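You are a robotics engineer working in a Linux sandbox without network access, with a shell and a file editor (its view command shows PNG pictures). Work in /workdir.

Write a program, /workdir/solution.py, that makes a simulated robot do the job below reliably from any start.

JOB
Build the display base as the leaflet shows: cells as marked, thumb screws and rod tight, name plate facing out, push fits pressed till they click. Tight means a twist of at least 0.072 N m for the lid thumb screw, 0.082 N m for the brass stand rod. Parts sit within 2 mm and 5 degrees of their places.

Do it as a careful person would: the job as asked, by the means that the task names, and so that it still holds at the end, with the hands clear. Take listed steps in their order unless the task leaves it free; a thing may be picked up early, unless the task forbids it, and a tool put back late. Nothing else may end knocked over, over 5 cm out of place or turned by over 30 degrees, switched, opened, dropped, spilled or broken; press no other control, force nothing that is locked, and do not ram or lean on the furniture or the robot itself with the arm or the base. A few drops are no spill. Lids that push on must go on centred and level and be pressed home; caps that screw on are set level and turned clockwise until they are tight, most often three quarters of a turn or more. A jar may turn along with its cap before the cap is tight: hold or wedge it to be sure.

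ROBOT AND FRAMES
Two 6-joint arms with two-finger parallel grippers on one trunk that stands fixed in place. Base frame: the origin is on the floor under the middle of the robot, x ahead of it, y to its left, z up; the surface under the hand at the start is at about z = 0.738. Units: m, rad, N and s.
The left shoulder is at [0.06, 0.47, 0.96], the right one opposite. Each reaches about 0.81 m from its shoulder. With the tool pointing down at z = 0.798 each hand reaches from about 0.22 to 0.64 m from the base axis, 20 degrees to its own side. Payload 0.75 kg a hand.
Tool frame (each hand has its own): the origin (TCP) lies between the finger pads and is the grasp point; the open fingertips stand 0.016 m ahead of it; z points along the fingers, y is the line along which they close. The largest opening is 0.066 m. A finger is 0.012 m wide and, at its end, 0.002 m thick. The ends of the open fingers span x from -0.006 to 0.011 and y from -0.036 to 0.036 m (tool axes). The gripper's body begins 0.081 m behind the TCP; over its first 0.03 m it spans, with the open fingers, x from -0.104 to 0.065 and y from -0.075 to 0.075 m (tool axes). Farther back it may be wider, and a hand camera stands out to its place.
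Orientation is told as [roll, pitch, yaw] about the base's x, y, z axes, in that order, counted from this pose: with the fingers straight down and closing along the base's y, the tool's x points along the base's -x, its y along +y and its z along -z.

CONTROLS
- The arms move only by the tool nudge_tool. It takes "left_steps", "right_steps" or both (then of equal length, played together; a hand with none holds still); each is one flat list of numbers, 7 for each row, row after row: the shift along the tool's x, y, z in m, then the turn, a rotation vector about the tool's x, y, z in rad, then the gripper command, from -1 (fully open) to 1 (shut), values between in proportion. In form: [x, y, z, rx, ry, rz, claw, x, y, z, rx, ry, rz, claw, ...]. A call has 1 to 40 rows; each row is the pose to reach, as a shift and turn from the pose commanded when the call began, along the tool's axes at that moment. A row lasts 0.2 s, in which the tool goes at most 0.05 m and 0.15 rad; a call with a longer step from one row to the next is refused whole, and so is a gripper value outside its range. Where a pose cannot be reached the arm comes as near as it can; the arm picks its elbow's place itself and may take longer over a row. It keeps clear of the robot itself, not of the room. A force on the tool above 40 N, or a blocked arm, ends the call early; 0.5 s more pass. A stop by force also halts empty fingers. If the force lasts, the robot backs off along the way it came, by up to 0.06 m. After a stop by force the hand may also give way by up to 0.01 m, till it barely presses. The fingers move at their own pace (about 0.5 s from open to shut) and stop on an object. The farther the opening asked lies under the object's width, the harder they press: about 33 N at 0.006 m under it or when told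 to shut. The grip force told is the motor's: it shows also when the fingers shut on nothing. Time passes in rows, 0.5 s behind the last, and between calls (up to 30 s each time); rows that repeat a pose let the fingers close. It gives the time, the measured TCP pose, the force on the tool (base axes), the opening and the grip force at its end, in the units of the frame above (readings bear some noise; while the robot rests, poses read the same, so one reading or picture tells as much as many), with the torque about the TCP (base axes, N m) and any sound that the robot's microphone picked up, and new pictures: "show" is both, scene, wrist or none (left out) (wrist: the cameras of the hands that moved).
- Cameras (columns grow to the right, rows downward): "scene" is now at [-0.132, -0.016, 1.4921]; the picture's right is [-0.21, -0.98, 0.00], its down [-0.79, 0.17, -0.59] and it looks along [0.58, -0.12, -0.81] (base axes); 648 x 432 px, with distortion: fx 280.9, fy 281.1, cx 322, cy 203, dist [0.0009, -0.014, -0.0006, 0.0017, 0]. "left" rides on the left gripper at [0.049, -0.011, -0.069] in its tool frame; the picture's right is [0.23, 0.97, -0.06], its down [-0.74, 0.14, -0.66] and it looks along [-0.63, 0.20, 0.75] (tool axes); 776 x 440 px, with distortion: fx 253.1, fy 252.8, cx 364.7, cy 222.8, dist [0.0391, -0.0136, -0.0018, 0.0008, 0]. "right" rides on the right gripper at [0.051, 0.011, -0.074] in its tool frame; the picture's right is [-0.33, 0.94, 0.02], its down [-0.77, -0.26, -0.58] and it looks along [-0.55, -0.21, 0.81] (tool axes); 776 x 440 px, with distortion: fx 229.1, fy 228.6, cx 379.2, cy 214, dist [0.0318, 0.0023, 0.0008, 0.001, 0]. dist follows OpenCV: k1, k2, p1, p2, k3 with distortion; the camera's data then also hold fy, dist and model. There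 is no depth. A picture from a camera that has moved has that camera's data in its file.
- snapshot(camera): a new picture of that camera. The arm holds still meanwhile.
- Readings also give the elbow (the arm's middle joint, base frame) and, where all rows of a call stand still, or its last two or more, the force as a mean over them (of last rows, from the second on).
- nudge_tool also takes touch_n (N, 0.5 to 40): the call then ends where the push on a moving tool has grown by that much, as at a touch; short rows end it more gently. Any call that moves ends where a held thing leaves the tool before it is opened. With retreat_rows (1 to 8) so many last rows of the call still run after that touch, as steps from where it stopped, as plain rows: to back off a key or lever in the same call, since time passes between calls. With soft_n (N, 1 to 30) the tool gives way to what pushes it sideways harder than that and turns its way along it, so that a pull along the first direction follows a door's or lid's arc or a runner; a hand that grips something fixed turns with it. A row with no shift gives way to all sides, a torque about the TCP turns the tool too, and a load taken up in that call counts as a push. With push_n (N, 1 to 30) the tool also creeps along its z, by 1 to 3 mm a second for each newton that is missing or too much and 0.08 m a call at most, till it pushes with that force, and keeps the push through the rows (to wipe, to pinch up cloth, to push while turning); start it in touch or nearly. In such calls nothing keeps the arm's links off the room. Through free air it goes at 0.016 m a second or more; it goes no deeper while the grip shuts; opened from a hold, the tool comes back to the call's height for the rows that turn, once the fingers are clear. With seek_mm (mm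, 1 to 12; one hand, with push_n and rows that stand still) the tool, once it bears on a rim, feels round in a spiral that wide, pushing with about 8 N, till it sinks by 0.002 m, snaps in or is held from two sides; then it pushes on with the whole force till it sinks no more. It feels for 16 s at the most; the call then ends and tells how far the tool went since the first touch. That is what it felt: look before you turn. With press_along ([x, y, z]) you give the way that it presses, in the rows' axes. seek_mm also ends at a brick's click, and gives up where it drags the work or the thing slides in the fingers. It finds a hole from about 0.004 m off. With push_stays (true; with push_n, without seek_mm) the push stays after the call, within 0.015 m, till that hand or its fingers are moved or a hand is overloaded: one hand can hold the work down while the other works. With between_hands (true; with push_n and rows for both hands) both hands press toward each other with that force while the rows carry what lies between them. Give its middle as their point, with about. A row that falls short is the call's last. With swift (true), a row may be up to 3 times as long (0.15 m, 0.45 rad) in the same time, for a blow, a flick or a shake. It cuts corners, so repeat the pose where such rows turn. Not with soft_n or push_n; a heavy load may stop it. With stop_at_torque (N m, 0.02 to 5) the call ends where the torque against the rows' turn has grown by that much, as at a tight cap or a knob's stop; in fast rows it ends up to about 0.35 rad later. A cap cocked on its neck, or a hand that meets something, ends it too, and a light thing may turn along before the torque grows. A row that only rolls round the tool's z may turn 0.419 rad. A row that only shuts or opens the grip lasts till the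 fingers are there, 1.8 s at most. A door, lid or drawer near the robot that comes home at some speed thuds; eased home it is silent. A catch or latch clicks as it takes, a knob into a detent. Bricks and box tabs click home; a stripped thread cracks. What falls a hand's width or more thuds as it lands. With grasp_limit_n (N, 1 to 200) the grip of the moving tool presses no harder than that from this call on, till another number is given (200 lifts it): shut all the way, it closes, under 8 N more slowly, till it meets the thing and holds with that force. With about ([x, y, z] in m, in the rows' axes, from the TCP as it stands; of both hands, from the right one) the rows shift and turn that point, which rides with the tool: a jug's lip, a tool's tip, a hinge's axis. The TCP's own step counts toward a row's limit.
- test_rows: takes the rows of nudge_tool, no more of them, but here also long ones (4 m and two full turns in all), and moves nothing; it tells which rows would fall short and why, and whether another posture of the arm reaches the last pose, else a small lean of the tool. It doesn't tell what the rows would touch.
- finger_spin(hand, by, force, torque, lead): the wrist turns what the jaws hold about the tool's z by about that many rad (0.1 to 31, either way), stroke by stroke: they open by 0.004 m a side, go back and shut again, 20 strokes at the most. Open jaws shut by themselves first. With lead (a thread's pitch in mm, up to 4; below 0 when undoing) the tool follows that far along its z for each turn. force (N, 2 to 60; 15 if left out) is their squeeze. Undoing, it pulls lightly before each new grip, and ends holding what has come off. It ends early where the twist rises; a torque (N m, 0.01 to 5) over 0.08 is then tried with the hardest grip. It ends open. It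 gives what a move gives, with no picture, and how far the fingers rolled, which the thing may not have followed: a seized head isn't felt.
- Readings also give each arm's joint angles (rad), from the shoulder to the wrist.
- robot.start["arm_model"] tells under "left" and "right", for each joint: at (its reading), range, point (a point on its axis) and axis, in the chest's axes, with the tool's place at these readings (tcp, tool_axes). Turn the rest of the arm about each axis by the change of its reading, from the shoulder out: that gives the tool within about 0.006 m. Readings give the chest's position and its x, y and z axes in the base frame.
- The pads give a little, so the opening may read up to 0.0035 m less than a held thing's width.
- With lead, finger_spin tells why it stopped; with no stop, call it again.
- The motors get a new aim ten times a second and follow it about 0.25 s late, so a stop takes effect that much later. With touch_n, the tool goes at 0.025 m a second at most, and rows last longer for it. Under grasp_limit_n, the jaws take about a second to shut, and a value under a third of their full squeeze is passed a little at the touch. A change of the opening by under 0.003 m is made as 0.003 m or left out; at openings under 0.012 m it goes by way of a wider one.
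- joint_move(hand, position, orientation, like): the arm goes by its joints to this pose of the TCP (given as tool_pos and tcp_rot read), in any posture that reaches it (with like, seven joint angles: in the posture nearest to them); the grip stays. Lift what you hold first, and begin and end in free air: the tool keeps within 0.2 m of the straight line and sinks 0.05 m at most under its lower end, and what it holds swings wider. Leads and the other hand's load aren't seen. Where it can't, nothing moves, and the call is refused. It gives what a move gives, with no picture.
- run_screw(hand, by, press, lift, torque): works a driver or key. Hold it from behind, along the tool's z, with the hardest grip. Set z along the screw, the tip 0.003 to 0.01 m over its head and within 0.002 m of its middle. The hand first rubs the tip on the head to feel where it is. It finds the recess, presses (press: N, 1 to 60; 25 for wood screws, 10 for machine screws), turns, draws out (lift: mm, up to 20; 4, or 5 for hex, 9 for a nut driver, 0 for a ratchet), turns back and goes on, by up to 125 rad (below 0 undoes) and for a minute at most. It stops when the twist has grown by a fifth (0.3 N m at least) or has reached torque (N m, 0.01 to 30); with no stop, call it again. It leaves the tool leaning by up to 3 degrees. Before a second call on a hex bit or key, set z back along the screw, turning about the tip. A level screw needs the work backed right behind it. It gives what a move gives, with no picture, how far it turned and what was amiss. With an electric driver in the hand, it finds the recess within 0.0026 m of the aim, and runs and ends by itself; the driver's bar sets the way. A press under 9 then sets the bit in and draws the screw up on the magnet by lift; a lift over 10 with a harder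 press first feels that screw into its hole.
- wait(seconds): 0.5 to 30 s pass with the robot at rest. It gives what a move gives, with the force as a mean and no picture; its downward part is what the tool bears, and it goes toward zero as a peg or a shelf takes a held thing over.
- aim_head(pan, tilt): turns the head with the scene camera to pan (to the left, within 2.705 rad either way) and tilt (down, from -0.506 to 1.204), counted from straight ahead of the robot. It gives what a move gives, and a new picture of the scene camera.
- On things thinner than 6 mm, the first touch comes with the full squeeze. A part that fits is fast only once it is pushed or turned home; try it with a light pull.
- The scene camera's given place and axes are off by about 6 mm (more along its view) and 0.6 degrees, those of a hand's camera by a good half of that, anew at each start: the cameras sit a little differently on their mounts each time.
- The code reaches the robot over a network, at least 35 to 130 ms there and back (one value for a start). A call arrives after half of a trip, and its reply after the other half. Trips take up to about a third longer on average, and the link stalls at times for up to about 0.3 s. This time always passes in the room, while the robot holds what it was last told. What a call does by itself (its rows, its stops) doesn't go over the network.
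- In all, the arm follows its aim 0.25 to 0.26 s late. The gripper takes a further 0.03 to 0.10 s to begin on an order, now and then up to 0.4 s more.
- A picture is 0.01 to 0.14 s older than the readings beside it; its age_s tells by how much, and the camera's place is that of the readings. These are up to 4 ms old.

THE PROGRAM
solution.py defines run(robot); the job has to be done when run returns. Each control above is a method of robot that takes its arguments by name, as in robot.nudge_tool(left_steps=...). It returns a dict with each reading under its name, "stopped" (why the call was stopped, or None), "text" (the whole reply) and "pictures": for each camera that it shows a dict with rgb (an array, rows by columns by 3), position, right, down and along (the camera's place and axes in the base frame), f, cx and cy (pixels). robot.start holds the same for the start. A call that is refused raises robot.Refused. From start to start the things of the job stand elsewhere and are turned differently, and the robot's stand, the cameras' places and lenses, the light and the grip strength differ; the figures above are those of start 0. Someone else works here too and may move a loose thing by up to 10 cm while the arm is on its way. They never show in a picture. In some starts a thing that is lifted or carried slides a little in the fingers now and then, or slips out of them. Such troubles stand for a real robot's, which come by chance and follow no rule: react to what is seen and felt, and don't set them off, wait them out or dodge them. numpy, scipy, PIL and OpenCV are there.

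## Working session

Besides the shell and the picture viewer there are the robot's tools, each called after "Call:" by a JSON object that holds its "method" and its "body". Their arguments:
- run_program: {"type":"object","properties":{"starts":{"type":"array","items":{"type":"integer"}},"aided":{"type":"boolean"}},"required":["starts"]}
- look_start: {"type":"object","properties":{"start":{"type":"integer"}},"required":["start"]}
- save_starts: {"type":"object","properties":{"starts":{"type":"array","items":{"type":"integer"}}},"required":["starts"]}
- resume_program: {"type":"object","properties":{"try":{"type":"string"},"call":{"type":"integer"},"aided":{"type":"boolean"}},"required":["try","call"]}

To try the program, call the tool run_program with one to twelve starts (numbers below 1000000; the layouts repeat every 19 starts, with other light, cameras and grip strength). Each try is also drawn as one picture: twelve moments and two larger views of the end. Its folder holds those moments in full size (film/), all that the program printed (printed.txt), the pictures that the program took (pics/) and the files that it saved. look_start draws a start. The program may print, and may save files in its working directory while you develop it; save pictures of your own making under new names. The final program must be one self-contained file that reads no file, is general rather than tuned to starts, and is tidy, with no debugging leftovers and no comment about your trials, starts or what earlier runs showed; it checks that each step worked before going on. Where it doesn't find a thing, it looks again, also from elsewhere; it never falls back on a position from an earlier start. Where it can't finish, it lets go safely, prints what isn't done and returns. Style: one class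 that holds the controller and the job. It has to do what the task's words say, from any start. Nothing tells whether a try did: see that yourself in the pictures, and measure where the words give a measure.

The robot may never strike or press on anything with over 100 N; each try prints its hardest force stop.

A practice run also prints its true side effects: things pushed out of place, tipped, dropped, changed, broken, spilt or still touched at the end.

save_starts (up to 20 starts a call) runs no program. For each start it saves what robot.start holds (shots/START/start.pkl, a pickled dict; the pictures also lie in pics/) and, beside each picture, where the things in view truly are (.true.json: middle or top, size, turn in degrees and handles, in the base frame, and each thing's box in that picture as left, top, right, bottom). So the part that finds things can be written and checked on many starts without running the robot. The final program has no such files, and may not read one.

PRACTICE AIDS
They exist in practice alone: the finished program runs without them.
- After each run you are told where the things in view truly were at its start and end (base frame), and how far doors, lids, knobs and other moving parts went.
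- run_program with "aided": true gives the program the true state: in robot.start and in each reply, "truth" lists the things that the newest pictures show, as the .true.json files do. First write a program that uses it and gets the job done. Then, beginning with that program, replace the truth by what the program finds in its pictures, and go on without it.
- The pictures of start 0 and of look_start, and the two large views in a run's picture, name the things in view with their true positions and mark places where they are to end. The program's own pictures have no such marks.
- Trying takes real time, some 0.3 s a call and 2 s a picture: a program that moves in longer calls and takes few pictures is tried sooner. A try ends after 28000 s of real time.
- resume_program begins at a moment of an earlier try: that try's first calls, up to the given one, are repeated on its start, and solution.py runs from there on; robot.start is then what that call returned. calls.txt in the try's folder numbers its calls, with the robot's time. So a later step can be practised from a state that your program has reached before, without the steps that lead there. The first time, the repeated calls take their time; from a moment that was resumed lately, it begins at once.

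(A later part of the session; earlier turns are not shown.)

```bash
cd /workdir && cat src/m_motion.py src/o_plan.py
```

```text
# ---------------------------------------------------------------- the controller

DROOP = np.array([0, 2.6, 2.3, 12, 5, 0]) / 1000
FRICTION = np.array([2.7, 3.4, 7, 2.5, 2.6, 3.6]) / 1000
LOAD_FRICTION = np.array([0, 1.45, 0, 2.7, 3.6, 0]) / 1000
OPENING = 0.066
STIFFNESS = np.array([130.0, 265, 227, 78, 44, 10])
PATIENCE = 8
TRUNK_EDGE = (0.18, 0.86)
PARK = {"left": (0.24, 0.44, 1.03), "right": (0.24, -0.52, 1.03)}
# What is learnt of an arm: its base (shift, turn), joint zeros, sag, camera mount (shift, turn) and the kit's scale.
ERROR_SIZES = np.r_[[12 * MM] * 3, 0.1 * DEG, 0.1 * DEG, 0.8 * DEG, np.array([1.5, 0.7, 0.7, 3, 2, 3]) * DEG,
                    0, 0.0005, 0.0015, 0.005, 0.005, 0, [5 * MM] * 3, [0.5 * DEG] * 3, 0.015]


class Setback(Exception):
    """A step did not work out."""


class Builder:
    """The controller and the job. All poses are in the frame of the kit unless they are named as read."""

    def __init__(self, robot):
        self.robot = robot
        self.arms = {hand: Record(hand=hand, claw=-1.0, load=None, errors=np.zeros(len(ERROR_SIZES)),
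                                  sizes=ERROR_SIZES.copy(), sightings=[], doubt=np.diag(ERROR_SIZES),
                                  fix=np.eye(4), trim=np.zeros((3, 6)), parked=False, astray=False) for hand in HANDS}
        self.steps, self.parts, self.furniture, self.in_work = copy.deepcopy(STEPS), [], [], None
        self.random, self.squeeze = np.random.default_rng(0), 0.0
        self.take(robot.start)

    # ------------------------------------------------------------ readings

    def take(self, reply):
        for arm in self.arms.values():
            arm.read = read_pose(reply, arm.hand)
            arm.q = joints_for(arm.hand, arm.read)
            arm.width = reply[arm.hand + "_width"]
            arm.wrench = np.r_[reply[arm.hand + "_wrist_force"], reply[arm.hand + "_moment"]]
        return self.listen(reply)

    def listen(self, reply):
        """Notes which push fit has clicked home or come off again: that of the part in work, or else the one next to it."""
        work, heard = self.in_work, " ".join(re.findall(r"^heard.*", reply.get("text", ""), re.MULTILINE))
        for sound in re.findall("snap|click|pop", heard):
            parts = [part for part in self.parts
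                     if part.kind in PRESSES and (part.step or part is work) and part.fast == (sound == "pop")]
            gaps = [-1 if part is work else gap_between([(work.model, work.pose)], [(part.model, part.pose)], 1) for part in parts]
            if parts:
                parts[np.argmin(gaps)].fast = sound != "pop"
        return reply

    def base(self, errors):
        """The robot's base frame, as seen from the kit."""
        return stepped(np.eye(4), errors[:6]) @ inv(self.kit)

    def tool(self, arm, q=None, errors=None):
        """Where the tool truly is when the joints read q."""
        q, errors = arm.q if q is None else q, arm.errors if errors is None else errors
        return arm.fix @ self.base(errors) @ forward(arm.hand, q + errors[6:12] + errors[12:18] * weight_torques(q))

    def joints(self, arm, T):
        """The readings at which the tool truly is at T, or None where it can't get."""
        T = inv(arm.fix @ self.base(arm.errors)) @ T
        q = joints_for(arm.hand, T) - arm.errors[6:12]
        q = q - arm.errors[12:18] * weight_torques(q)
        q[5] = wrap(q[5])
        if T[0, 3] < 0.42 and (apply(forward(arm.hand, q), HAND_BODY.frame[::7])[:, ::2] < TRUNK_EDGE).all(1).any():
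            return None
        return q if (q > JOINT_LOW).all() and (q < JOINT_HIGH).all() else None

    def mount(self, arm, errors=None):
        """The hand camera's pose in the tool's frame."""
        return stepped(arm.mount, (arm.errors if errors is None else errors)[18:24])

    # ------------------------------------------------------------ moving

    def jump(self, arm, T):
        """Moves in free air to a pose as read; afterwards the commanded pose is known."""
        orientation = Rotation.from_matrix(T[:3, :3] @ POINTING_DOWN).as_euler("xyz")
        self.take(self.robot.joint_move(hand=arm.hand, position=T[:3, 3].tolist(), orientation=orientation.tolist()))
        arm.aim, arm.astray = joints_for(arm.hand, T), False

    def send(self, arm, aims, swift=False):
        """Commands joint angles one after the other, in as many rows and calls as it takes."""
        rows = [arm.aim]
        for aim in aims:
            step = step_between(forward(arm.hand, rows[-1]), forward(arm.hand, aim))
            count = int(max(norm(step[:3]) / 0.045, norm(step[3:]) / (0.42 if swift else 0.14))) + 1
            rows += list(np.linspace(rows[-1], aim, count + 1)[1:])
        for first in range(1, len(rows), 40):
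            back = inv(forward(arm.hand, arm.aim))
            steps = [np.r_[step_between(np.eye(4), back @ forward(arm.hand, row)), arm.claw] for row in rows[first:first + 40]]
            reply = self.take(self.robot.nudge_tool(**{arm.hand + "_steps": np.ravel(steps).tolist()}, swift=swift))
            arm.aim = rows[first:first + 40][-1]
            if reply["stopped"]:
                self.halted(self.arms.values(), f"the {arm.hand} arm was {reply['stopped']}")

    def halted(self, arms, reason):
        """After a move that was cut short the commanded poses are known only roughly."""
        for arm in arms:
            arm.aim, arm.astray = self.resting_aim(arm.q), True
        raise Setback(reason)

    def resting_aim(self, q, way=0):
        """The command that holds the joints at q, on the verge of moving in the given directions."""
        torques = weight_torques(q)
        return q - DROOP * torques + way * (FRICTION + LOAD_FRICTION * abs(torques))

    def follow(self, arm, path, free=True, swift=False):
        """Leads the joints along a path, the commands running ahead by the friction last felt in free air."""
        start, aims, joints = arm.q, [], np.arange(6)
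        arm.trim *= np.exp(-abs(path[-1] - start) / 0.05)
        for before, q in zip([start, *path], path):
            moving = (abs(path[-1] - start) > 0.0003) | (abs(q - before) > 0.0003)
            way = np.sign(q - before).astype(int) * moving
            aims.append(self.resting_aim(q, way) + arm.trim[way, joints])
        self.send(arm, aims + aims[-1:], swift)
        if free:
            miss = step_between(arm.read, forward(arm.hand, path[-1]))
            if norm(miss[:3]) > 0.012 or norm(miss[3:]) > 0.1:
                self.halted([arm], f"the {arm.hand} arm fell short")
            arm.trim[way, joints] += 0.7 * abs(way) * np.clip(path[-1] - arm.q, -0.008, 0.008)
            arm.trim[0] = arm.trim[way, joints]

    def bear(self, arm, path, forces, point=TIP, swift=False):
        """Leads the joints along a path while a point of the tool bears on the work with the given forces (N)."""
        if any(q is None for q in path):
            raise Setback(f"the {arm.hand} arm can't reach that far")
        aims, ways = [], np.sign(np.diff(path, axis=0, prepend=path[:1])) * (np.ptp(path, axis=0) > 0.001)
        for way, q, force in zip(ways, path, np.array(forces) @ self.base(arm.errors)[:3, :3]):
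            T, jacobian = arm_frames(arm.hand, q + arm.errors[6:12])
            torques = np.r_[force, np.cross(T[:3, :3] @ point, force)] @ jacobian
            aims.append(self.resting_aim(q, way) + arm.trim[0] + torques / STIFFNESS)
        self.send(arm, aims + aims[-1:], swift)

    def press(self, arm, forces):
        """Leans straight down on what the hand touches, with one force after the other (N)."""
        self.bear(arm, [arm.q] * len(forces), -np.outer(forces, UP))

    def eased(self, arm, corners, speed=0.04):
        """Rows along a line of joint angles, starting and ending gently; speed is in m a row."""
        corners = np.array(corners)
        lengths = [max(norm(step[:3]), 0.3 * norm(step[3:]), 1e-6)
                   for step in (arm_frames(arm.hand, (a + b) / 2)[1] @ (b - a) for a, b in zip(corners, corners[1:]))]
        marks = np.r_[0, np.cumsum(lengths)]
        left, rows = 0.0, []
        while left < marks[-1]:
            rows.append([np.interp(marks[-1] - left, marks, joint) for joint in corners.T])
            left += min(speed, 0.0015 + 0.7 * left, 0.004 + 0.5 * (marks[-1] - left))
        return list(np.array(rows[::-1]))

    def line(self, arm, A, B):
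        """Joint angles along the straight way from one pose of the tool to another, or None."""
        step = step_between(A, B)
        count = int(max(norm(step[:3]) / 0.01, norm(step[3:]) / 0.1)) + 1
        path = [self.joints(arm, stepped(A, step * k / count)) for k in range(1, count + 1)]
        if any(q is None for q in path) or abs(np.diff(path, axis=0)).max(initial=0) > 1:
            return None
        return path

    def slide(self, arm, T, speed=0.02, **options):
        """Moves the tool straight to a pose nearby."""
        path = self.line(arm, self.tool(arm), T)
        if path is None or abs(path[0] - arm.q).max() > 1:
            raise Setback(f"the {arm.hand} arm can't reach that far")
        self.follow(arm, self.eased(arm, [arm.q, *path], speed), **options)

    def settle(self, arm, T, point, tolerance, tries):
        """Brings a point of the tool over its place at T; small misses are left to the wrist, which sticks least."""
        lever = pose(p=point)
        for _ in range(tries):
            now = self.tool(arm) @ lever
            miss = step_between(now, T @ lever)
            if norm(miss[:3]) > 2.5 * MM or norm(miss[3:]) > 1.2 * DEG:
                self.slide(arm, T)
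            elif norm(miss[:2]) > tolerance:
                slopes = np.array([step_between(now, self.tool(arm, arm.q + 0.001 * joint) @ lever) for joint in np.eye(6)[3:]])
                weights = np.array([1, 1, 0.1, 0.02, 0.02, 0.04])
                change = 0.001 * np.linalg.lstsq((slopes * weights).T, miss * weights, rcond=None)[0]
                self.follow(arm, [arm.q + np.r_[0, 0, 0, change]])
            else:
                return

    # ------------------------------------------------------------ keeping clear

    def scenery(self, *without):
        """All that stands on the table, as (model, pose) pairs."""
        held = [arm.load for arm in self.arms.values()]
        return [(thing.model, thing.pose) for thing in (self.mat, self.box, *self.parts)
                if not any(thing is other for other in (*without, *held))]

    def clearance(self, arm, T, limit):
        """How near the hand and its load come to anything, with the tool at T."""
        movers = hand_at(T, arm.width)
        if arm.load:
            movers.append((arm.load.model, T @ arm.load.in_hand))
        return gap_between(movers, self.scenery() + self.furniture, limit)

    def raised(self, arm, T, height):
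        """Joint angles along a way from T up to a height, drawn in toward the shoulder where the arm is too short."""
        rise = max(height - T[2, 3], 0)
        inward = unit((apply(self.base(arm.errors), SHOULDER[arm.hand]) - T[:3, 3]) * (1, 1, 0))
        for pull in (0, 0.2, 0.5, -0.4):
            path = self.line(arm, T, shifted(T, rise * (UP + pull * inward))) if rise else []
            if path is not None:
                return path
        return None

    def travel(self, arm, T):
        """Takes the tool to a pose in free air, over whatever stands between; away from its ends the way needs more room."""
        if arm.astray and self.clearance(arm, self.tool(arm), 0.02) > 0.015:
            self.jump(arm, forward(arm.hand, self.resting_aim(arm.q)))
        if norm(self.tool(arm)[:3, 3] - T[:3, 3]) > 0.1:
            arm.fix = np.eye(4)
        goal, here = self.joints(arm, T), self.tool(arm)
        if goal is None:
            raise Setback(f"the {arm.hand} arm can't reach that far")
        enough = min(self.clearance(arm, end, 0.025) for end in (here, T)) - 2 * MM
        routes = []
        for height in (0, 0.09, 0.13, 0.17, 0.22, 0.27, 0.33):
            up, down = self.raised(arm, here, height), self.raised(arm, T, height)
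            if up is None or down is None:
                continue
            up, down = [arm.q, *up], [*down[::-1], goal]
            across = np.linspace(up[-1], down[0], int(abs((up[-1] - down[0]) * (3, 3, 3, 1.5, 1.5, 0.7)).max() / 0.1) + 3)
            poses = np.array([self.tool(arm, q) for q in [*across, *up[::2], *down[::2]]])
            gaps = np.array([self.clearance(arm, P, 0.025) for P in poses])
            away = np.minimum(*(norm((poses - end)[:, :3, 3]) for end in (here, T))) * (np.arange(len(poses)) < len(across))
            if gaps.min() >= min(enough, 6 * MM):
                routes.append(((gaps - np.minimum(enough + 0.3 * away, 0.023)).min(), [*up, *across[1:-1], *down]))
                if routes[-1][0] >= 0:
                    break
        if not routes:
            raise Setback(f"the {arm.hand} arm finds no free way")
        arm.parked = False
        self.follow(arm, self.eased(arm, max(routes, key=lambda route: route[0])[1]))

    def park(self, arm):
        if not arm.parked:
            self.travel(arm, inv(self.kit) @ pose(POINTING_DOWN, PARK[arm.hand]))
            arm.parked = True

    def call_up(self, arm):
        """Gives the table to one arm, or to none."""
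        for other in self.arms.values():
            if other is not arm:
                self.park(other)
        return arm

    # ------------------------------------------------------------ choosing grasps

    def grasps(self, grips):
        """All ways to take a part by some of GRIPS, each with the tool's turn in the part's frame."""
        return [Record(R=rx(roll * DEG) @ rz(angle * DEG) @ ry(pitch * DEG) @ POINTING_DOWN, point=np.array(point) * self.scale * MM,
                       width=width * self.scale * MM, depths=np.array(depths) * MM, pitch=pitch, cost=0.1 * rank + 2 * (width > 50))
                for rank, (point, angles, width, depths, *rolls) in enumerate(grips)
                for roll, angle, pitch in itertools.product(rolls or [0], angles, np.arange(-135, 136, 7.5))]

    def grasp_pose(self, grasp, P, depth):
        """The pose of the tool that grips a part lying at P."""
        return P @ pose(grasp.R, grasp.point) @ pose(p=depth * UP - TIP)

    def strain(self, q, T):
        """How awkward a posture is."""
        tilt = math.acos(np.clip(-T[2, 2], -1, 1))
        return (tilt ** 2 + 0.3 * tilt + 3 * max(0.75 - q[2], 0) + 12 * max(0.63 - q[2], 0) + 3 * max(0.5 - q[4], 0)
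                + 2 * max(abs(q[5]) - 2.7, 0) + 0.02 * abs(q[5]))

    def station(self, part, P, final=False, play=0.0):
        """How each arm can hold a part within some play of P, as {(hand, grasp): [(cost, part pose)]}; obstacles come later."""
        fold, ways = SYMMETRY[part.kind], {}
        poses = [P @ pose(rz(2 * math.pi * k / fold)) for k in range(fold)]
        grasps = self.grasps(GRIPS[part.kind] + ([] if final else SPARE_GRIPS.get(part.kind, [])))
        low, high, blind = BLIND_PITCHES.get(part.kind, (0, 0, 0))
        for (number, grasp), S in itertools.product(enumerate(grasps), poses):
            _, slant, rise = S[2, :3] @ grasp.R
            if rise < 0.05 and abs(slant) < 0.55:
                T = self.grasp_pose(grasp, S, grasp.depths[0])
                for arm in self.arms.values():
                    q = self.joints(arm, T)
                    if q is not None and (q[2] > 0.5 or self.squeeze) and abs(q[5]) < 2.95:
                        cost = (self.strain(q, T) + 4 * slant ** 2) * (1 if final else 0.6)
                        ways.setdefault((arm.hand, number), []).append((cost + final * blind * (low < grasp.pitch < high), S))
        tippy = [(other.model, other.pose) for other in self.loose("plate") + self.loose("rod")
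                 if other is not part and abs(other.pose[2, 2]) > 0.7]
        return Record(grasps=grasps, margin=(2.5 if final else 4) * MM, play=play, obstacles=self.scenery(part) + self.furniture,
                      tippy=tippy, ways={key: sorted(way, key=lambda option: option[0]) for key, way in ways.items()}, checked={})

    def clear_way(self, station, key, grasp, depth):
        """The cheapest way of a station for one arm and grasp in which the hand has room: (cost, part pose, opening) or None."""
        if (key, depth) not in station.checked:
            arm, best = self.arms[key[0]], None
            for (cost, S), (margin, extra) in itertools.product(station.ways[key], ((station.margin, 0), (1.75 * MM, 0.6))):
                T, opening = self.grasp_pose(grasp, S, depth), max(grasp.width + 2 * margin, 0 if extra else 13 * MM)
                if best and cost + extra >= best[0]:
                    continue
                room = self.room(T, opening + 2 * station.play, station.obstacles, grasp.width)
                if room > 0.3 * MM - self.squeeze:
                    berth = min(gap_between(hand_at(shifted(T, rise * UP), opening), station.tippy, 7 * MM) for rise in (0, 0.012))
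                    cost += extra + 0.35 * max(2 - room / MM, 0) + 0.05 * (7 - berth / MM) ** 2
                    if (not best or cost < best[0]) and self.line(arm, T, shifted(T, 0.055 * UP)):
                        best = (cost, S, opening)
            station.checked[key, depth] = best
        return station.checked[key, depth]

    def room(self, T, width, obstacles, shut=None):
        """The gap left round the hand at T, as it shuts to a width and on its way up; its body needs more than its fingers."""
        gap = 3 * MM
        for rise, opening in ((0, width), (0.012, width), (0.035, width), *([(0, shut)] if shut else [])):
            *fingers, body = hand_at(shifted(T, rise * UP), opening)
            gap = min(gap_between([body], obstacles, gap + 4 * MM) - 4 * MM, gap_between(fingers, obstacles, gap))
            if gap < -self.squeeze:
                break
        return gap

    def link(self, part, start, end):
        """The best single grasp that takes a part from one station to another, or None."""
        grasps, own, best = start.grasps, [(part.model, np.eye(4))], None
        keys = sorted((start.ways[key][0][0] + end.ways[key][0][0] + grasps[key[1]].cost, key)
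                      for key in start.ways if key in end.ways)
        for least, key in keys:
            grasp = grasps[key[1]]
            for rank, depth in enumerate(grasp.depths):
                if best and least + 0.15 * rank + 0.05 >= best.cost:
                    break
                *fingers, body = hand_at(self.grasp_pose(grasp, np.eye(4), depth), grasp.width + 8 * MM)
                if gap_between(fingers, own, MM) < 0.6 * MM or gap_between([body], own, 5 * MM) < 4 * MM:
                    continue
                pick = self.clear_way(start, key, grasp, depth)
                place = pick and self.clear_way(end, key, grasp, depth)
                if place and (not best or pick[0] + place[0] + grasp.cost + 0.15 * rank < best.cost):
                    best = Record(cost=pick[0] + place[0] + grasp.cost + 0.15 * rank, arm=self.arms[key[0]], grasp=grasp,
                                  depth=depth, start=pick[1], end=place[1], opening=pick[2], release=place[2])
        return best

    def free_spots(self, part):
        """Places on the mat with room to put a part down, those within easy reach of both arms first."""
        shoulders = np.array([apply(inv(self.kit), SHOULDER[hand])[:2] for hand in HANDS])
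        size = norm(part.model.high - part.model.low) / 2
        x, y = np.meshgrid(np.arange(-0.36, 0.37, 0.015), np.arange(-0.135, 0.1, 0.015))
        spots = np.c_[x.ravel(), y.ravel(), np.full(x.size, MM)]
        room = np.minimum(0.4 * self.scale - abs(spots[:, 0]), 0.15 * self.scale - abs(spots[:, 1] + 0.02)) + 0.01
        spots = apply(self.mat.pose, spots)
        for model, T in self.scenery(part):
            points = apply(T, model.frame)
            points = points[points[:, 2] > MM, :2][::2]
            room = np.minimum(room, norm(spots[:, None, :2] - points).min(1, initial=1))
        cost = norm(spots[:, None, :2] - shoulders).max(1) + 4 * np.maximum(size + 0.03 - room, 0)
        chosen = []
        for spot in spots[np.argsort(cost)][room[np.argsort(cost)] > min(size, 0.015 + size / 3) + 0.005]:
            if len(chosen) < 5 and all(norm(spot - other) > 0.06 for other in chosen):
                chosen.append(spot * (1, 1, 0))
        return chosen

    def resting(self, part, face, spot):
        """The poses in which a part can lie on one face at a spot, clear of its neighbours."""
        poses = [shifted(rest, spot) for rest in rest_poses(part.kind, part.model, face, 8)]
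        return [P for P in poses if gap_between([(part.model, P)], self.scenery(part, self.mat), 6 * MM) > 5 * MM]

    def stand_poses(self, part):
        return [self.goal(STANDS[part.kind]) @ pose(rz(yaw)) for yaw in (0, math.pi)] if part.kind in STANDS else []

    def route(self, part, goal):
        """The next carry toward a goal: straight there, or else to a spot from which one or two more carries will do."""
        start, end = self.station(part, part.pose), self.station(part, goal, final=True)
        routes, stops = [[self.link(part, start, end)]], []

        def cost(links):
            return sum(link.cost for link in links) + (0.7 + part.relays) * (len(links) - 1) if all(links) else math.inf

        spots = [spot for spot in self.free_spots(part) if part.relays < 2 or norm(spot - part.pose[:3, 3]) > 0.04]
        groups = [self.resting(part, face, spot) for face in RESTS[part.kind] for spot in spots]
        if part.kind == "plate":
            groups[:len(spots)] = [self.stand_poses(part)]
        for group in groups:
            if min(map(cost, routes)) < (math.inf if stops else 1.7):
                break
            for P in group:
                stop = self.station(part, P, play=4 * MM)
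                stop.there = self.link(part, start, stop)
                stops.append(stop)
                routes.append([stop.there, stop.there and self.link(part, stop, end)])
        for first, second in itertools.product(sorted(stops, key=lambda stop: cost([stop.there])), stops):
            if first.there and not any(map(all, routes)) and (last := self.link(part, second, end)):
                routes.append([first.there, self.link(part, first, second), last])
        best = min(routes, key=cost)
        if all(best):
            best[0].cost, best[0].final = cost(best), len(best) == 1
            return best[0]
        return None
```

```bash
cd /workdir && cat src/p_handle.py src/q_seat.py
```

```text
    # ------------------------------------------------------------ picking up and putting down

    def open_to(self, arm, width):
        """Sets the opening that the fingers take with the next move."""
        arm.claw = float(np.clip(1 - 2 * width / OPENING, -1, 1))

    def grip(self, arm, width):
        self.open_to(arm, width)
        self.send(arm, [arm.aim] * 2)

    def lift(self, arm, height):
        """Draws the hand up, as straight as the arm allows."""
        T = self.tool(arm)
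        path = self.raised(arm, T, T[2, 3] + height) or [arm.q - (0, 2 * height, 0, 0, 0, 0)]
        self.follow(arm, self.eased(arm, [arm.q, *path], 0.02), free=False)

    def recognise(self, view, part):
        """Updates a loose part's pose from a picture taken close to it, also if it has rolled or been moved a little way."""
        things, middle, doubt, finds = self.scenery(part), apply(part.pose, part.model.middle), spread((4, 4, 0.7), (2, 2, 8)), []
        expect(view, things)
        tips = turns_about(unit(np.cross(UP, part.pose[:3, 2])), -20, 20) if part.kind == "screw" else ()
        if part.kind in ("cap", "lamp") and abs(part.pose[2, 2]) < 0.5:
            tips = turns_about(UP, 180)
        close = [fit([view], [(part.model, part.pose)], things, middle, rough * doubt, 3, False, swell_of(part.model))
                 for rough in (0.3, 0.15)]
        trials = [self.refit([view], part, doubt, None, tips), *((result.move @ part.pose, result.share) for result in close)]
        for rank, (T, share) in enumerate(trials):
            score = merit([view], part.kind, part.model, things, T, share)
            moved = norm(apply(T, part.model.frame) - apply(part.pose, part.model.frame)).mean() > 3 * MM
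            score = score - (0.15 if part.kind == "plate" else 0.06) if moved else max(score, 2 * share - 1)
            finds.append(Record(score=score - 0.03 * rank, pose=T, read=part.read))
        if max(find.score for find in finds) < 0.8:
            finds += [Record(score=find.score - 0.12, pose=find.pose, read=part.kind != "plate")
                      for find in find_parts([view], part.kind, part.model, things, 1)]
        best = max(finds, key=lambda find: find.score)
        if best.score < 0.6:
            raise Setback(f"the {part.kind} is not where it was")
        part.pose, part.read = best.pose, best.read

    def pick(self, part, plan):
        """Takes a part up as planned; gives False where a close look shows that it needs another plan."""
        arm, grasp = self.call_up(plan.arm), plan.grasp
        part.pose = plan.start
        self.open_to(arm, grasp.width + 0.025)
        self.travel(arm, shifted(self.grasp_pose(grasp, part.pose, plan.depth), 0.045 * UP))
        view = self.observe(arm, needs_box=False)
        self.recognise(view, part)
        T = self.grasp_pose(grasp, part.pose, plan.depth)
        rooms = [self.room(shifted(T, rise * MM * UP), plan.opening, self.scenery(part), grasp.width) for rise in range(3)]
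        T = shifted(T, np.argmax(np.minimum(rooms, MM) - 0.3 * MM * np.arange(3)) * MM * UP)
        shift, angle = norm(step_between(plan.start, part.pose).reshape(2, 3))
        if (max(rooms) < -0.4 * MM - self.squeeze or not self.line(arm, self.tool(arm), T)
                or shift > 0.025 or angle > 14 * DEG or not part.read):
            return False
        self.open_to(arm, plan.opening)
        self.settle(arm, shifted(T, 0.018 * UP), TIP, MM, 3)
        self.settle(arm, T, TIP, 0.8 * MM, 2)
        part.pose, share = self.refit([self.look(arm), view], part, spread((2, 2, 0.7), (2, 2, 4)))
        if share < 0.45:
            raise Setback(f"the {part.kind} is not where it was")
        if plan.depth < 0:
            self.slide(arm, self.grasp_pose(grasp, part.pose, plan.depth + 4 * MM), 0.002, free=False)
            self.press(arm, [1, 2])
        self.grip(arm, 0)
        if abs(arm.width - grasp.width + MM) > 2.5 * MM or arm.width < 0.5 * MM:
            raise Setback(f"the fingers missed the {part.kind}")
        held = inv(self.tool(arm)) @ part.pose
        squared = turn_onto(held[:3, :3] @ grasp.R[:, 1], np.array([0, 1.0, 0])) @ held[:3, :3]
        part.in_hand = pose(squared, apply(held, grasp.point) * (1, 0, 1)) @ pose(p=-grasp.point)
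        if not self.draw_out(arm):
            raise Setback(f"the {part.kind} is stuck")
        arm.load, part.plan, part.origin, self.squeeze = part, plan, part.pose, 0.0
        self.check_hold(arm, self.look(arm), 1.5)
        return True

    def draw_out(self, arm):
        """Tries to lift what the fingers have gripped; where it jams askew, it is eased back and tried anew."""
        top = self.tool(arm)[2, 3] + 0.045
        for _ in range(3):
            self.lift(arm, top - self.tool(arm)[2, 3])
            if self.tool(arm)[2, 3] > top - 0.012:
                return True
            self.press(arm, [2, 0])
        return False

    def check_hold(self, arm, view, play=0.6):
        """Sees how the load sits in the fingers; it slides up or down and turns between the pads more easily than else."""
        part = arm.load
        if arm.width < max(part.plan.grasp.width - 6 * MM, 0.5 * MM):
            raise Setback(f"the {part.kind} has slipped")
        part.pose = view.tool @ part.in_hand
        doubt = np.c_[spread((play, 0.4, play / 2), (1.5, 5, 1.5), view.tool), np.r_[2 * MM * UP, 0, 0, 0]]
        slips = turns_about(view.tool[:3, 1], -16, -8, 8, 16) if part.kind != "plate" else []
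        if part.kind == "rod":
            slips += [np.r_[way * MM * part.pose[:3, 2], 0, 0, 0] for way in (-27, -18, -9, 9, 18)]
        T, share = self.refit([view], part, doubt, part.plan.grasp.point, slips)
        if share < 0.7:
            wide = self.refit([view], part, spread((4, 0.4, 4), (2, 15, 2), view.tool), part.plan.grasp.point)
            T, share = wide if wide[1] > share + 0.08 else (T, share)
        if share < 0.4:
            raise Setback(f"the {part.kind} has shifted in the fingers")
        before, after = (project(view, apply(P, part.model.frame)) for P in (part.pose, T))
        if norm(after - before)[at_pixels(view.valid, before)].mean() > 0.4:
            part.pose, part.in_hand = T, inv(view.tool) @ T

    def release(self, arm):
        part = arm.load
        self.grip(arm, part.plan.release)
        part.pose, arm.load = self.tool(arm) @ part.in_hand, None
        self.lift(arm, 0.035)

    def put_down(self, arm, P):
        """Sets the load down in the pose P, which may be in its stand."""
        part = arm.load
        for home in self.stand_poses(part)[:1]:
            if P[2, 2] > 0.7 and norm((P - home)[:2, 3]) < 6 * MM:
                part.plan.step, part.plan.final = STANDS[part.kind], False
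                part.plan.twin = pose(rz(math.pi * (P[:3, 0] @ home[:3, 0] < 0)))
                return self.insert(arm)
        self.travel(arm, shifted(P, 0.04 * UP) @ inv(part.in_hand))
        self.attempt(self.check_hold, arm, self.observe(arm))
        self.settle(arm, shifted(P, 0.025 * UP) @ inv(part.in_hand), TIP, MM, 2)
        self.slide(arm, shifted(P, -1.5 * MM * UP) @ inv(part.in_hand), 0.005, free=False)
        self.press(arm, [1, 0])
        return self.release(arm)

    def put_back(self, arm):
        """Sets the load down in its stand or where it came from, or else on any face and free spot that suit the hold."""
        part, obstacles, options = arm.load, self.scenery() + self.furniture, []
        places = [(0.0 if norm(part.origin[:2, 3] - self.box.pose[:2, 3]) > 0.11 else 5.0, part.origin)]
        if part.origin[2, 2] > 0.7 and part.plan.step.support != "mat":
            places += [(-9.0, P) for P in self.stand_poses(part)]
        for spot, (rank, face) in itertools.product(self.free_spots(part), enumerate(RESTS[part.kind])):
            places += [(1.0 + rank, P) for P in self.resting(part, face, spot)]
        for (cost, P), k in itertools.product(places, range(SYMMETRY[part.kind])):
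            P = P @ pose(rz(2 * math.pi * k / SYMMETRY[part.kind]))
            T = P @ inv(part.in_hand)
            q = self.joints(arm, shifted(T, 0.04 * UP)) if T[2, 2] < 0 else None
            if q is not None:
                overlap = max(-self.room(T, part.plan.release, obstacles), 0)
                options.append((cost + self.strain(q, T) + overlap / MM, len(options), shifted(P, overlap * UP)))
        if not options:
            raise Setback(f"there is nowhere to put the {part.kind} down")
        self.put_down(arm, min(options)[2])

    # ------------------------------------------------------------ fitting parts

    def goal(self, step):
        """The pose in which a step's part has to end."""
        support = next(thing for thing in (self.mat, self.box, *self.parts) if thing.kind == step.support)
        return support.pose @ pose(step.place, step.place[:3, 3] * self.scale * MM)

    def over(self, part, height, aside=(0, 0, 0), lean=(0, 0, 0)):
        """The pose of the tool that holds a part so high over its place, shifted aside and leaning."""
        P = self.goal(part.plan.step) @ part.plan.twin
        return stepped(P, np.r_[height * UP + aside, lean]) @ inv(part.in_hand)

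    def offset(self, arm):
        """Where the load is, seen from its place."""
        part = arm.load
        return (self.tool(arm) @ part.in_hand - self.goal(part.plan.step))[:3, 3]

    def height(self, arm):
        return self.offset(arm)[2]

    def proud(self, part):
        """How far above its place a part stands that was let go in its seat."""
        return (part.pose - self.goal(part.step))[2, 3]

    def level_in_seat(self, part, P, slack):
        """Whether no corner of a part at P is left on the rim of its seat; for a push fit, its click tells that."""
        home = self.goal(part.plan.step) @ part.plan.twin
        rise = (apply(P, part.model.frame) - apply(home, part.model.frame))[:, 2].max()
        return part.kind in PRESSES or rise < FITS[part.kind].inside + slack

    def entered(self, arm):
        """Whether the load has found its way into its seat."""
        part, offset = arm.load, self.offset(arm)
        return part.fast or (norm(offset[:2]) < (4 if part.kind == "plate" else 8) * MM and offset[2] < FITS[part.kind].inside
                             and self.level_in_seat(part, self.tool(arm) @ part.in_hand, 1.5 * MM))

    def check_room(self, arm):
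        """Sees how the load sits in the fingers, and that the hand has room to seat it so."""
        part = arm.load
        self.check_hold(arm, self.observe(arm))
        if self.room(self.over(part, FITS[part.kind].inside - 2 * MM), arm.width, self.scenery()) < -1.5 * MM:
            raise Setback(f"the {part.kind} sits badly in the fingers")

    def lower(self, arm, height, aside=(0, 0, 0)):
        """Feels the way down from a height in short steps, till the load rests on something."""
        while height > -2 * MM and self.line(arm, self.tool(arm), T := self.over(arm.load, height - 4.5 * MM, aside)):
            self.slide(arm, T, 0.002, free=False)
            if self.height(arm) > height - 2 * MM:
                return
            height = self.height(arm)

    def rub(self, arm, poses, push):
        """Drags the load over what it rests on, through some poses of the tool and under a push (N)."""
        tip = arm.load.in_hand[:3, 3]
        drags = unit(np.diff([apply(T, tip) * (1, 1, 0) for T in poses + poses[-1:]], axis=0))
        path = itertools.accumulate((self.joints(arm, T) for T in poses), lambda last, q: last if q is None else q)
        self.bear(arm, list(path), push * (0.25 * drags - UP), tip)

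    def wiggle(self, arm, radius, push, middle=0):
        """Rubs the load round its place in a spiral, out and in again, so that it drops into its seat."""
        part, height, count = arm.load, self.height(arm), np.arange(38)
        sizes = radius * np.interp(count, (0, 28, 37), (0, 1, 0))
        asides = middle + sizes[:, None] * np.c_[np.cos(0.7 * count), np.sin(0.7 * count), 0 * count]
        angles = 5 * sizes * np.sin(0.45 * count) * (SYMMETRY[part.kind] < ROUND)
        self.rub(arm, [self.over(part, height, aside, angle * UP) for aside, angle in zip(asides, angles)], push)
        if self.height(arm) < height - 1.5 * MM:
            self.lower(arm, self.height(arm))

    def drag_in(self, arm, attempt):
        """Sets the load down leaning, drags its lower edge into the opening and stands it up there."""
        part, drag, obstacles = arm.load, DRAGS[arm.load.kind], self.scenery() + self.furniture
        level, ramp = drag.level * self.scale, np.linspace(0, 1, 17)

        def leaning(way, ahead, height, sideways=0.0, share=1.0):
            across = np.cross(UP, way)
            return self.over(part, height, ahead * way + sideways * across, share * drag.lean * across)

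        def shortfall(way):
            T = leaning(way, 0, level - 3 * MM)
            reached = self.line(arm, leaning(way, 2 * drag.start, level + 5 * MM), T)
            return max(-self.room(T, arm.width, obstacles), *((0.6 - q[2]) * 0.01 for q in reached), 0) if reached else math.inf

        ways = drag.ways @ (self.tool(arm) @ part.in_hand)[:3, :2].T
        ways = np.roll(ways, -attempt, 0) if part.kind in THREADS else ways[np.argsort(ways[:, 2])]
        way = min(unit(ways * (1, 1, 0)), key=shortfall)
        self.settle(arm, leaning(way, drag.start, level + 2.5 * MM), part.in_hand[:3, 3], 0.4 * MM, 3)
        self.slide(arm, leaning(way, drag.start, level - 1.5 * MM), 0.002, free=False)
        for first, last, righting in ((drag.start, drag.end, 0), (drag.end, drag.end / 2, 1)):
            height = self.height(arm)
            self.rub(arm, [leaning(way, first + k * (last - first), height, 1.5 * MM * math.sin(4 * math.pi * k), 1 - k * righting)
                           for k in ramp], 2)
        self.lower(arm, self.height(arm))

    def thread_in(self, arm, attempt):
        """Brings a threaded load into its hole, down to where the thread begins."""
        fit = FITS[arm.load.kind]
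        self.drag_in(arm, attempt)
        if 0.7 * fit.inside < self.height(arm) < fit.rim + (3 if attempt > 1 else -2) * MM:
            self.wiggle(arm, 2 * MM, 2)
        self.press(arm, [2, 1])

    def press_home(self, arm, part, T, most, rock=0.0):
        """Presses harder and harder, up to a force (N), till a part clicks; as it gives, the tool follows straight down to T.

        A share of the force may rock the part to and fro, so that it does not jam askew."""
        force, left, ramp = 3, (self.tool(arm) - T)[2, 3], np.linspace(0, 1, 17 if rock else 3)
        sways = np.outer(np.sin(4 * math.pi * ramp), rock * unit(np.cross(UP, T[:3, 1])))
        while not part.fast and force < most and left > 0:
            path = [self.joints(arm, shifted(T, (left - 1.5 * MM * k) * UP + 7 * MM * sway)) for k, sway in zip(ramp, sways)]
            self.bear(arm, path, np.minimum(force + 3 * ramp, most)[:, None] * (sways - UP))
            before, left = left, (self.tool(arm) - T)[2, 3]
            force += 3 if left > before - MM else 1
        self.press(arm, [force / 2, 2, 1])

    def push_in(self, arm, attempt):
        """Lowers the load straight onto its seat, helps it off the rim and presses it."""
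        part = arm.load
        fit, aside = FITS[part.kind], (0, 1.5, -1.5, 3, -3)[attempt] * MM * np.cross(UP, self.tool(arm)[:3, 1])
        self.settle(arm, self.over(part, fit.rim + 3 * MM, aside), part.in_hand[:3, 3], 0.4 * MM, 3)
        self.lower(arm, fit.rim, aside)
        for radius, recentring in ((2 * MM, 0), (3.5 * MM, 0.7)):
            if part.fast or not fit.inside < self.height(arm) < fit.rim + 3 * MM:
                break
            if part.kind in DRAGS and self.height(arm) < DRAGS[part.kind].level + 2 * MM:
                self.check_room(arm)
                self.drag_in(arm, attempt)
            else:
                self.wiggle(arm, radius, 4, -recentring * np.clip(self.offset(arm), -4 * MM, 4 * MM) * (1, 1, 0))
        self.press_home(arm, part, self.over(part, -3 * MM), fit.force * (self.height(arm) < fit.started))

    def face_seat(self, arm):
        """Of the turns in which the load fits its seat, takes the one that best suits the hold as it has come out."""
        part, obstacles, options = arm.load, self.scenery() + self.furniture, []
        fit, planned = FITS[part.kind], part.plan.twin
        for k in range(SYMMETRY[part.kind]):
            part.plan.twin = planned @ pose(rz(2 * math.pi * k / SYMMETRY[part.kind]))
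            T = self.over(part, 0)
            ends = [self.joints(arm, shifted(T, height * UP)) for height in (0, fit.rim + 0.035)]
            if all(q is not None for q in ends):
                cost = max(self.strain(q, T) for q in ends) + 4 * T[2, 1] ** 2 + 0.15 * bool(k)
                options.append((cost + 0.2 * (3 - self.room(T, part.plan.release, obstacles) / MM) ** 2, k, part.plan.twin))
        part.plan.twin = min(options)[2] if options else planned

    def insert(self, arm):
        """Brings the load into its seat and lets go."""
        part = arm.load
        fit, enter = FITS[part.kind], self.thread_in if part.kind in THREADS else self.push_in
        self.face_seat(arm)
        self.travel(arm, self.over(part, fit.rim + 0.03))
        self.check_hold(arm, self.observe(arm))
        self.settle(arm, self.over(part, fit.rim + 6 * MM), part.in_hand[:3, 3], 2 * MM, 2)
        for attempt in range(5):
            self.check_room(arm)
            enter(arm, attempt)
            if not part.fast:
                self.check_hold(arm, self.observe(arm))
            if self.entered(arm):
                part.step = part.plan.step if part.plan.final else None
                return self.release(arm)
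            self.lift(arm, max(fit.rim - self.height(arm), 0) + 6 * MM)
        raise Setback(f"the {part.kind} does not find its seat")

    def inspect(self, part):
        """Pictures of a part in its seat; the thin plate has to be seen closely, from the front and from above."""
        seat = self.goal(part.step)
        point = apply(seat, part.model.middle)
        arm = self.nearest_arm(point)
        if part.kind == "plate":
            return self.look_round(arm, [point], 0.14, unit(seat[:3, 1] - UP)) + self.look_round(arm, [point], 0.14)
        return self.look_round(arm, [point] * 2, 0.19)

    def seated(self, views, part):
        """Whether pictures show a part in the seat where it was let go; they also tell how deep."""
        goal, fit = self.goal(part.step) @ part.plan.twin, FITS[part.kind]
        part.pose, lean = shifted(goal, fit.inside / 3 * UP), {"screw": 7, "lamp": 4}.get(part.kind, 2)
        doubt, tips, least = spread((0.6, 0.6, 1 + fit.inside / MM / 3), (lean, lean, 1)), (), 0.5
        if part.kind == "plate":
            doubt, tips, least = spread((2, 0.6, 3), (7, 7, 1)), turns_about(goal[:3, 1], -7, 7), 0.75
        part.pose, share = self.refit(views, part, doubt, np.zeros(3), tips)
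        miss = step_between(goal, part.pose)
        for view in views:
            expect(view, self.scenery(part))
        upright = norm(miss[3:5]) < {"plate": 4, "screw": 11}.get(part.kind, 30) * DEG and miss[2] > -5 * MM
        return (share > least and norm(miss[:2]) < 2.5 * MM and miss[2] < fit.inside + MM and upright
                and self.level_in_seat(part, part.pose, 2.5 * MM) and colour_match(views, part.model, part.pose) > -0.4)

    def poke(self, part):
        """Presses a part home with the fingertips; the board takes the push through its cap once that is on."""
        top = next((other for other in self.parts if (part.kind, other.kind) == ("board", "cap") and other.step), part)
        options, obstacles = [], self.scenery(top) + self.furniture
        fold, crown = SYMMETRY[top.kind], np.array(PRESSES[top.kind][0][0]) * top.model.unit * UP

        def home():
            return self.goal(top.step) @ top.plan.twin

        def above(height):
            return shifted(home(), apply(top.pose, crown) - apply(home(), crown) + height * UP)

        for grasp, k, arm in itertools.product(self.grasps(PRESSES[top.kind]), range(fold), self.arms.values()):
            hold = self.grasp_pose(grasp, pose(rz(2 * math.pi * k / fold)), 0)
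            T = home() @ hold
            on_top = apply(T, TIP)[2] > home()[2, 3]
            q = self.joints(arm, above(0.025) @ hold) if T[2, 2] < -0.6 and abs(T[2, 1]) < 0.15 and on_top else None
            if q is not None and q[2] > 0.55:
                corner = np.array([np.clip(-40 * T[2, 0], -4.5, 4.5), 0, 0]) * MM
                cost = 3 * self.strain(q, T) + (T[2, 2] > -0.999) + 0.1 * norm(q - arm.q) + 0.5 * arm.parked
                options.append((cost, len(options), arm, hold @ pose(p=-corner), grasp.width))
        for _, _, arm, hold, width in sorted(options):
            if self.room(above(0) @ hold, width, obstacles) > 0:
                break
        else:
            raise Setback(f"no hand can press the {part.kind}")
        self.open_to(self.call_up(arm), 0.04)
        self.travel(arm, above(0.022) @ hold)
        self.observe(arm)
        self.open_to(arm, width)
        self.settle(arm, above(6 * MM) @ hold, TIP, 0.7 * MM, 3)
        self.slide(arm, above(-2 * MM) @ hold, 0.003, free=False)
        self.press_home(arm, part, shifted(home() @ hold, -6 * MM * UP), 28, 0.2 * (part.kind in ("lamp", "cap")))
        self.open_to(arm, width + 5 * MM)
        self.lift(arm, 0.03)
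        if not part.fast:
            raise Setback(f"the {part.kind} does not click")
```

```bash
cd /workdir && cat src/r_screw.py src/s_job.py
```

```text
    # ------------------------------------------------------------ screwing

    def swing(self, part):
        """The arm that turns an upright part farthest in one hold, and the tool's poses about its axis, clockwise."""
        heights, width = THREADS[part.kind].heights, THREADS[part.kind].width
        obstacles, best = self.scenery(part) + self.furniture, (3, None, None)
        axis = pose(p=self.goal(part.step)[:3, 3])
        for tilt, height, arm in itertools.product((0, -12, -22, 22, -30, 30, -36, -42, 42, -50), heights, self.arms.values()):
            hold = pose(ry(tilt * DEG) @ POINTING_DOWN, height * part.model.unit * UP) @ pose(p=4.5 * MM * UP - TIP)
            if best[0] > 60 or gap_between([(HAND_BODY, hold)], [(part.model, pose(p=7 * MM * UP))], 0.01) < 8 * MM:
                continue
            poses = [pose(rz(-yaw * DEG)) @ hold for yaw in range(0, 360, 5)]
            joints = [self.joints(arm, axis @ T) for T in poses]
            free = [q is not None and q[2] > 0.65 and q[4] > 0.4 and abs(q[5]) < 2.95
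                    and self.line(arm, axis @ T, shifted(axis @ T, 0.03 * UP))
                    and self.room(shifted(axis @ T, 2 * MM * UP), (width + 14) * MM, obstacles) > 1.5 * MM
                    for q, T in zip(joints, poses)]
            arc = []
            for k in range(-len(poses), len(poses)):
                smooth = free[k] and arc and abs(joints[k] - joints[k - 1]).max() < 0.25
                arc = [*arc, poses[k]] if smooth else [poses[k]] if free[k] else []
                if len(arc) * (1 - abs(tilt) / 150) > best[0]:
                    best = (len(arc) * (1 - abs(tilt) / 150), arm, arc)
        if not best[1]:
            raise Setback(f"no hand can turn the {part.kind}")
        return best[1:]

    def tight(self, part):
        """Whether a threaded part is down, and the hardest grip has lately slipped on it or brought it no lower."""
        turns, torques, heights = np.reshape(part.twists[::-1], (-1, 3)).T
        lately = np.cumsum(turns) < 3.5
        if len(turns) >= 5 and torques[:5].mean() > 0.1:
            return heights[0] < 4.5 * MM
        stalled = not lately.all() and heights[lately][-1] - heights[0] < 0.8 * MM
        return stalled and heights[0] < (4.5 if torques[lately].mean() > 0.065 else 2.2) * MM

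    def tighten(self, part):
        """Turns a threaded part, stroke by stroke, till it is tight."""
        thread, earlier = THREADS[part.kind], len(part.twists)
        arm, arc = self.swing(part)

        def holds():
            return pose(p=self.goal(part.step)[:3, 3] + np.clip(self.proud(part) - 2 * MM, 0, 4 * MM) * UP) @ arc

        self.open_to(self.call_up(arm), (thread.width + 22) * MM)
        self.travel(arm, holds()[0] @ pose(p=-0.025 * UP))
        self.observe(arm)
        self.open_to(arm, (thread.width + 14) * MM)
        while not self.tight(part):
            if sum(turns for turns, _, _ in part.twists[earlier:]) > thread.turns:
                raise Setback(f"the {part.kind} does not get tight")
            self.settle(arm, holds()[0], TIP, 1.2 * MM, 2)
            part.pose = shifted(self.goal(part.step), self.proud(part) * UP)
            part.pose, _ = self.refit([self.observe(arm)], part, spread((0.3, 0.3, 2), (0.7, 0.7, 0)), np.zeros(3))
            if norm(apply(self.tool(arm), TIP) - apply(holds()[0], TIP)) > 2 * MM:
                self.slide(arm, holds()[0])
            self.stroke(arm, part, holds())
        self.slide(arm, self.tool(arm) @ pose(p=-0.025 * UP), free=False)
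        self.open_to(arm, 0.05)
        self.lift(arm, 0.03)

    def stroke(self, arm, part, holds):
        """Grips a part, turns it through some poses of the tool, lets go and turns back.

        The stroke is cut short where the twist rises, since fingers that slip for long roll off."""
        width, upright = THREADS[part.kind].width, holds[0][2, 2] < -0.999
        path, speed = [q for q in (self.joints(arm, T) for T in holds) if q is not None], 0.09 if upright else 0.04
        self.grip(arm, 0)
        if abs(arm.width - width * part.model.unit + MM) > 2.5 * MM or len(path) < 5:
            raise Setback(f"the fingers missed the {part.kind}")
        rows, done = [path[0]] + self.eased(arm, path, speed)[:-4], []
        for stretch in np.array_split(rows, max(round(len(path) / 24), 1)):
            push = 2.5 if len(part.twists) > 2 and self.proud(part) < 5 * MM else 5
            torque, done = self.twist(arm, list(stretch), push, upright), [*stretch[::-1], *done]
            part.twists.append((len(stretch) / len(rows) * (len(path) - 3) / 72, torque, self.proud(part)))
            if torque > 0.08 or norm((self.tool(arm) - self.tool(arm, done[0]))[:2, 3]) > 3.5 * MM:
                break
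        self.press(arm, [1, 0])
        self.open_to(arm, (width + 14) * MM)
        back = done + np.outer(np.linspace(1, 0, len(done)), (arm.q - done[0]) * (upright, upright, upright, 0, 0, 0))
        self.follow(arm, [arm.q] * 3 + ([] if self.tight(part) else self.eased(arm, [arm.q, *back], speed)), swift=upright)

    def twist(self, arm, path, push, swift):
        """Turns what the fingers hold along a path, pushing it down; gives the torque at the end, as reckoned in two ways."""
        self.bear(arm, path, [-push * UP] * len(path), swift=swift)
        return (arm.wrench[3:] @ arm.read[:3, 2] + STIFFNESS[5] * (arm.q - arm.aim)[5]) / 2 / arm.read[2, 2]

    # ------------------------------------------------------------ the job

    def loose(self, kind):
        return [part for part in self.parts if part.kind == kind and not part.step]

    def nearest_arm(self, point):
        return min(self.arms.values(), key=lambda arm: norm(apply(self.kit, point) - SHOULDER[arm.hand]) + 0.04 * arm.parked)

    def seek(self, kind, point=None):
        """Looks for a missing part: round the point where it was last, then all over the table."""
        rounds = [[np.array([side * x, y, 0]) * MM for x, y in SURVEY_SPOTS] for side in (1, -1)]
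        if point is not None:
            rounds = [[point * (1, 1, 0)] * 3, *sorted(rounds, key=lambda points: norm(np.mean(points, 0) - point))]
        distance, lowest = (0.26, 0.19) if kind == "rod" else (0.22, 0)
        for points in rounds:
            if sum(part.kind == kind for part in self.parts) < COUNTS[kind]:
                self.search(self.look_round(self.nearest_arm(np.mean(points, 0)), points, distance, lowest=lowest), point)

    def fetch(self, step):
        """Takes up a part for a step in a grasp that suits its place; on the way it may be put down and taken anew.

        Each time that no grasp has room, the hand's margins are squeezed a little more."""
        for _ in range(8):
            if not self.loose(step.kind):
                self.seek(step.kind)
            for self.in_work in self.loose(step.kind):
                if not self.in_work.read:
                    self.read_plate(self.in_work)
            plans = [(plan.cost, number, plan, part) for number, part in enumerate(self.loose(step.kind))
                     if (plan := self.route(part, self.goal(step)))]
            if not plans:
                self.squeeze = min(self.squeeze + 1.5 * MM * bool(self.loose(step.kind)), 4.5 * MM)
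                raise Setback(f"no {step.kind} is found that a hand can take")
            _, _, plan, self.in_work = min(plans)
            plan.step, plan.twin = step, inv(self.goal(step)) @ plan.end
            if step.kind == "lid" and plan.final:
                self.preview(plan)
            if self.pick(self.in_work, plan):
                if plan.final:
                    return plan.arm
                self.put_down(plan.arm, plan.end)
                self.in_work.relays += 1
                self.in_work.read = step.kind != "plate"
        raise Setback(f"no grasp takes the {step.kind} to its place")

    def preview(self, plan):
        """Looks at the box in the posture of a plan's end, before the load hides it."""
        self.call_up(plan.arm).claw = -1.0
        self.travel(plan.arm, shifted(self.grasp_pose(plan.grasp, plan.end, plan.depth), 0.045 * UP))
        self.observe(plan.arm)

    def place(self, step):
        """Puts a part into its seat, and sees that it has stayed there unless it clicked."""
        arm = self.fetch(step)
        part = arm.load
        self.insert(arm)
        part.pose = self.goal(step) @ part.plan.twin
        if not part.fast:
            self.grip(arm, 0.05)
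            if not self.seated(self.inspect(part) if part.kind == "plate" else [self.observe(arm)], part):
                raise Setback(f"the {part.kind} does not sit in its place")

    def fasten(self, part):
        self.in_work = part
        if part.kind in PRESSES:
            self.poke(part)
        elif part.kind in THREADS:
            self.tighten(part)
        part.fast = True

    def undone(self):
        """What is left to do, in order, as (step, part in its seat or None); both screws go in before one is tightened."""
        seats = [(step, next((part for part in self.parts if part.step is step), None)) for step in self.steps]
        kinds = [step.kind for step in self.steps]
        return sorted((seat for seat in seats if not (seat[1] and seat[1].fast)),
                      key=lambda seat: (kinds.index(seat[0].kind), bool(seat[1]) and seat[0].kind == "screw"))

    def free_hands(self):
        """Lets go of whatever is held, where it is safe, and draws the hands up."""
        for arm in self.arms.values():
            part = arm.load
            if part and part.plan.final and self.entered(arm):
                part.step = part.plan.step
            if part and not part.step and arm.width > MM:
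                self.lift(arm, 0.035)
                self.put_back(arm)
            elif not arm.parked:
                self.press(arm, [0])
                self.grip(arm, arm.width + 6 * MM)
                if part:
                    part.pose, arm.load = self.tool(arm) @ part.in_hand, None
                self.lift(arm, 0.04)

    def recover(self, stubborn):
        """Frees the hands and looks anew at the part in work; one that stubbornly won't click will be taken out again."""
        self.free_hands()
        part = self.in_work
        if not part or part.fast:
            return
        if not part.step or (stubborn and part.kind in PRESSES) or not self.seated(self.inspect(part), part):
            if part.kind == "rod":
                self.call_up(None)
            self.forget(part)
            self.seek(part.kind, apply(part.pose, part.model.middle))

    def build(self):
        """Works through the leaflet; after a setback the step is taken up again from what the cameras then show."""
        setbacks, upset = {}, False
        while self.undone():
            key = id(self.undone()[0][0])
            try:
                if upset:
                    self.recover(stubborn=setbacks.get(key, 0) % 4 == 3)
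                upset = False
                for step, part in self.undone()[:1]:
                    self.fasten(part) if part else self.place(step)
            except (Setback, self.robot.Refused) as setback:
                self.say(setback)
                setbacks[key], upset = setbacks.get(key, 0) + 1, True
                if setbacks[key] > PATIENCE:
                    return
            for step, part in itertools.product(self.steps, self.parts):
                if part.step is step and part.fast:
                    part.pose = self.goal(step)

    def take_stock(self):
        views = self.survey()
        self.search(views)
        self.read_marks(views)

    def withdraw(self):
        """Takes the hands away; what one still holds is first set down right where it is."""
        for arm in self.arms.values():
            if arm.load:
                T = self.tool(arm)
                self.slide(arm, shifted(T, -self.clearance(arm, T, 0.2) * UP), 0.005, free=False)
                self.release(arm)
            self.park(arm)

    def attempt(self, stage, *arguments):
        try:
            stage(*arguments)
        except (Setback, self.robot.Refused) as setback:
            self.say(setback)
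            return False
        return True

    def run(self):
        if self.attempt(self.take_stock):
            self.build()
        if self.undone():
            self.attempt(self.free_hands)
        if not self.attempt(self.withdraw) and self.attempt(self.free_hands):
            self.attempt(self.withdraw)
        left = [step.kind + (" (not fast)" if part else "") for step, part in self.undone()]
        print("Not done: " + ", ".join(left) if left else "The display base is built.")

    def say(self, setback):
        print(f"Setback: {setback}")


def run(robot):
    cv2.setNumThreads(1)
    Builder(robot).run()
```

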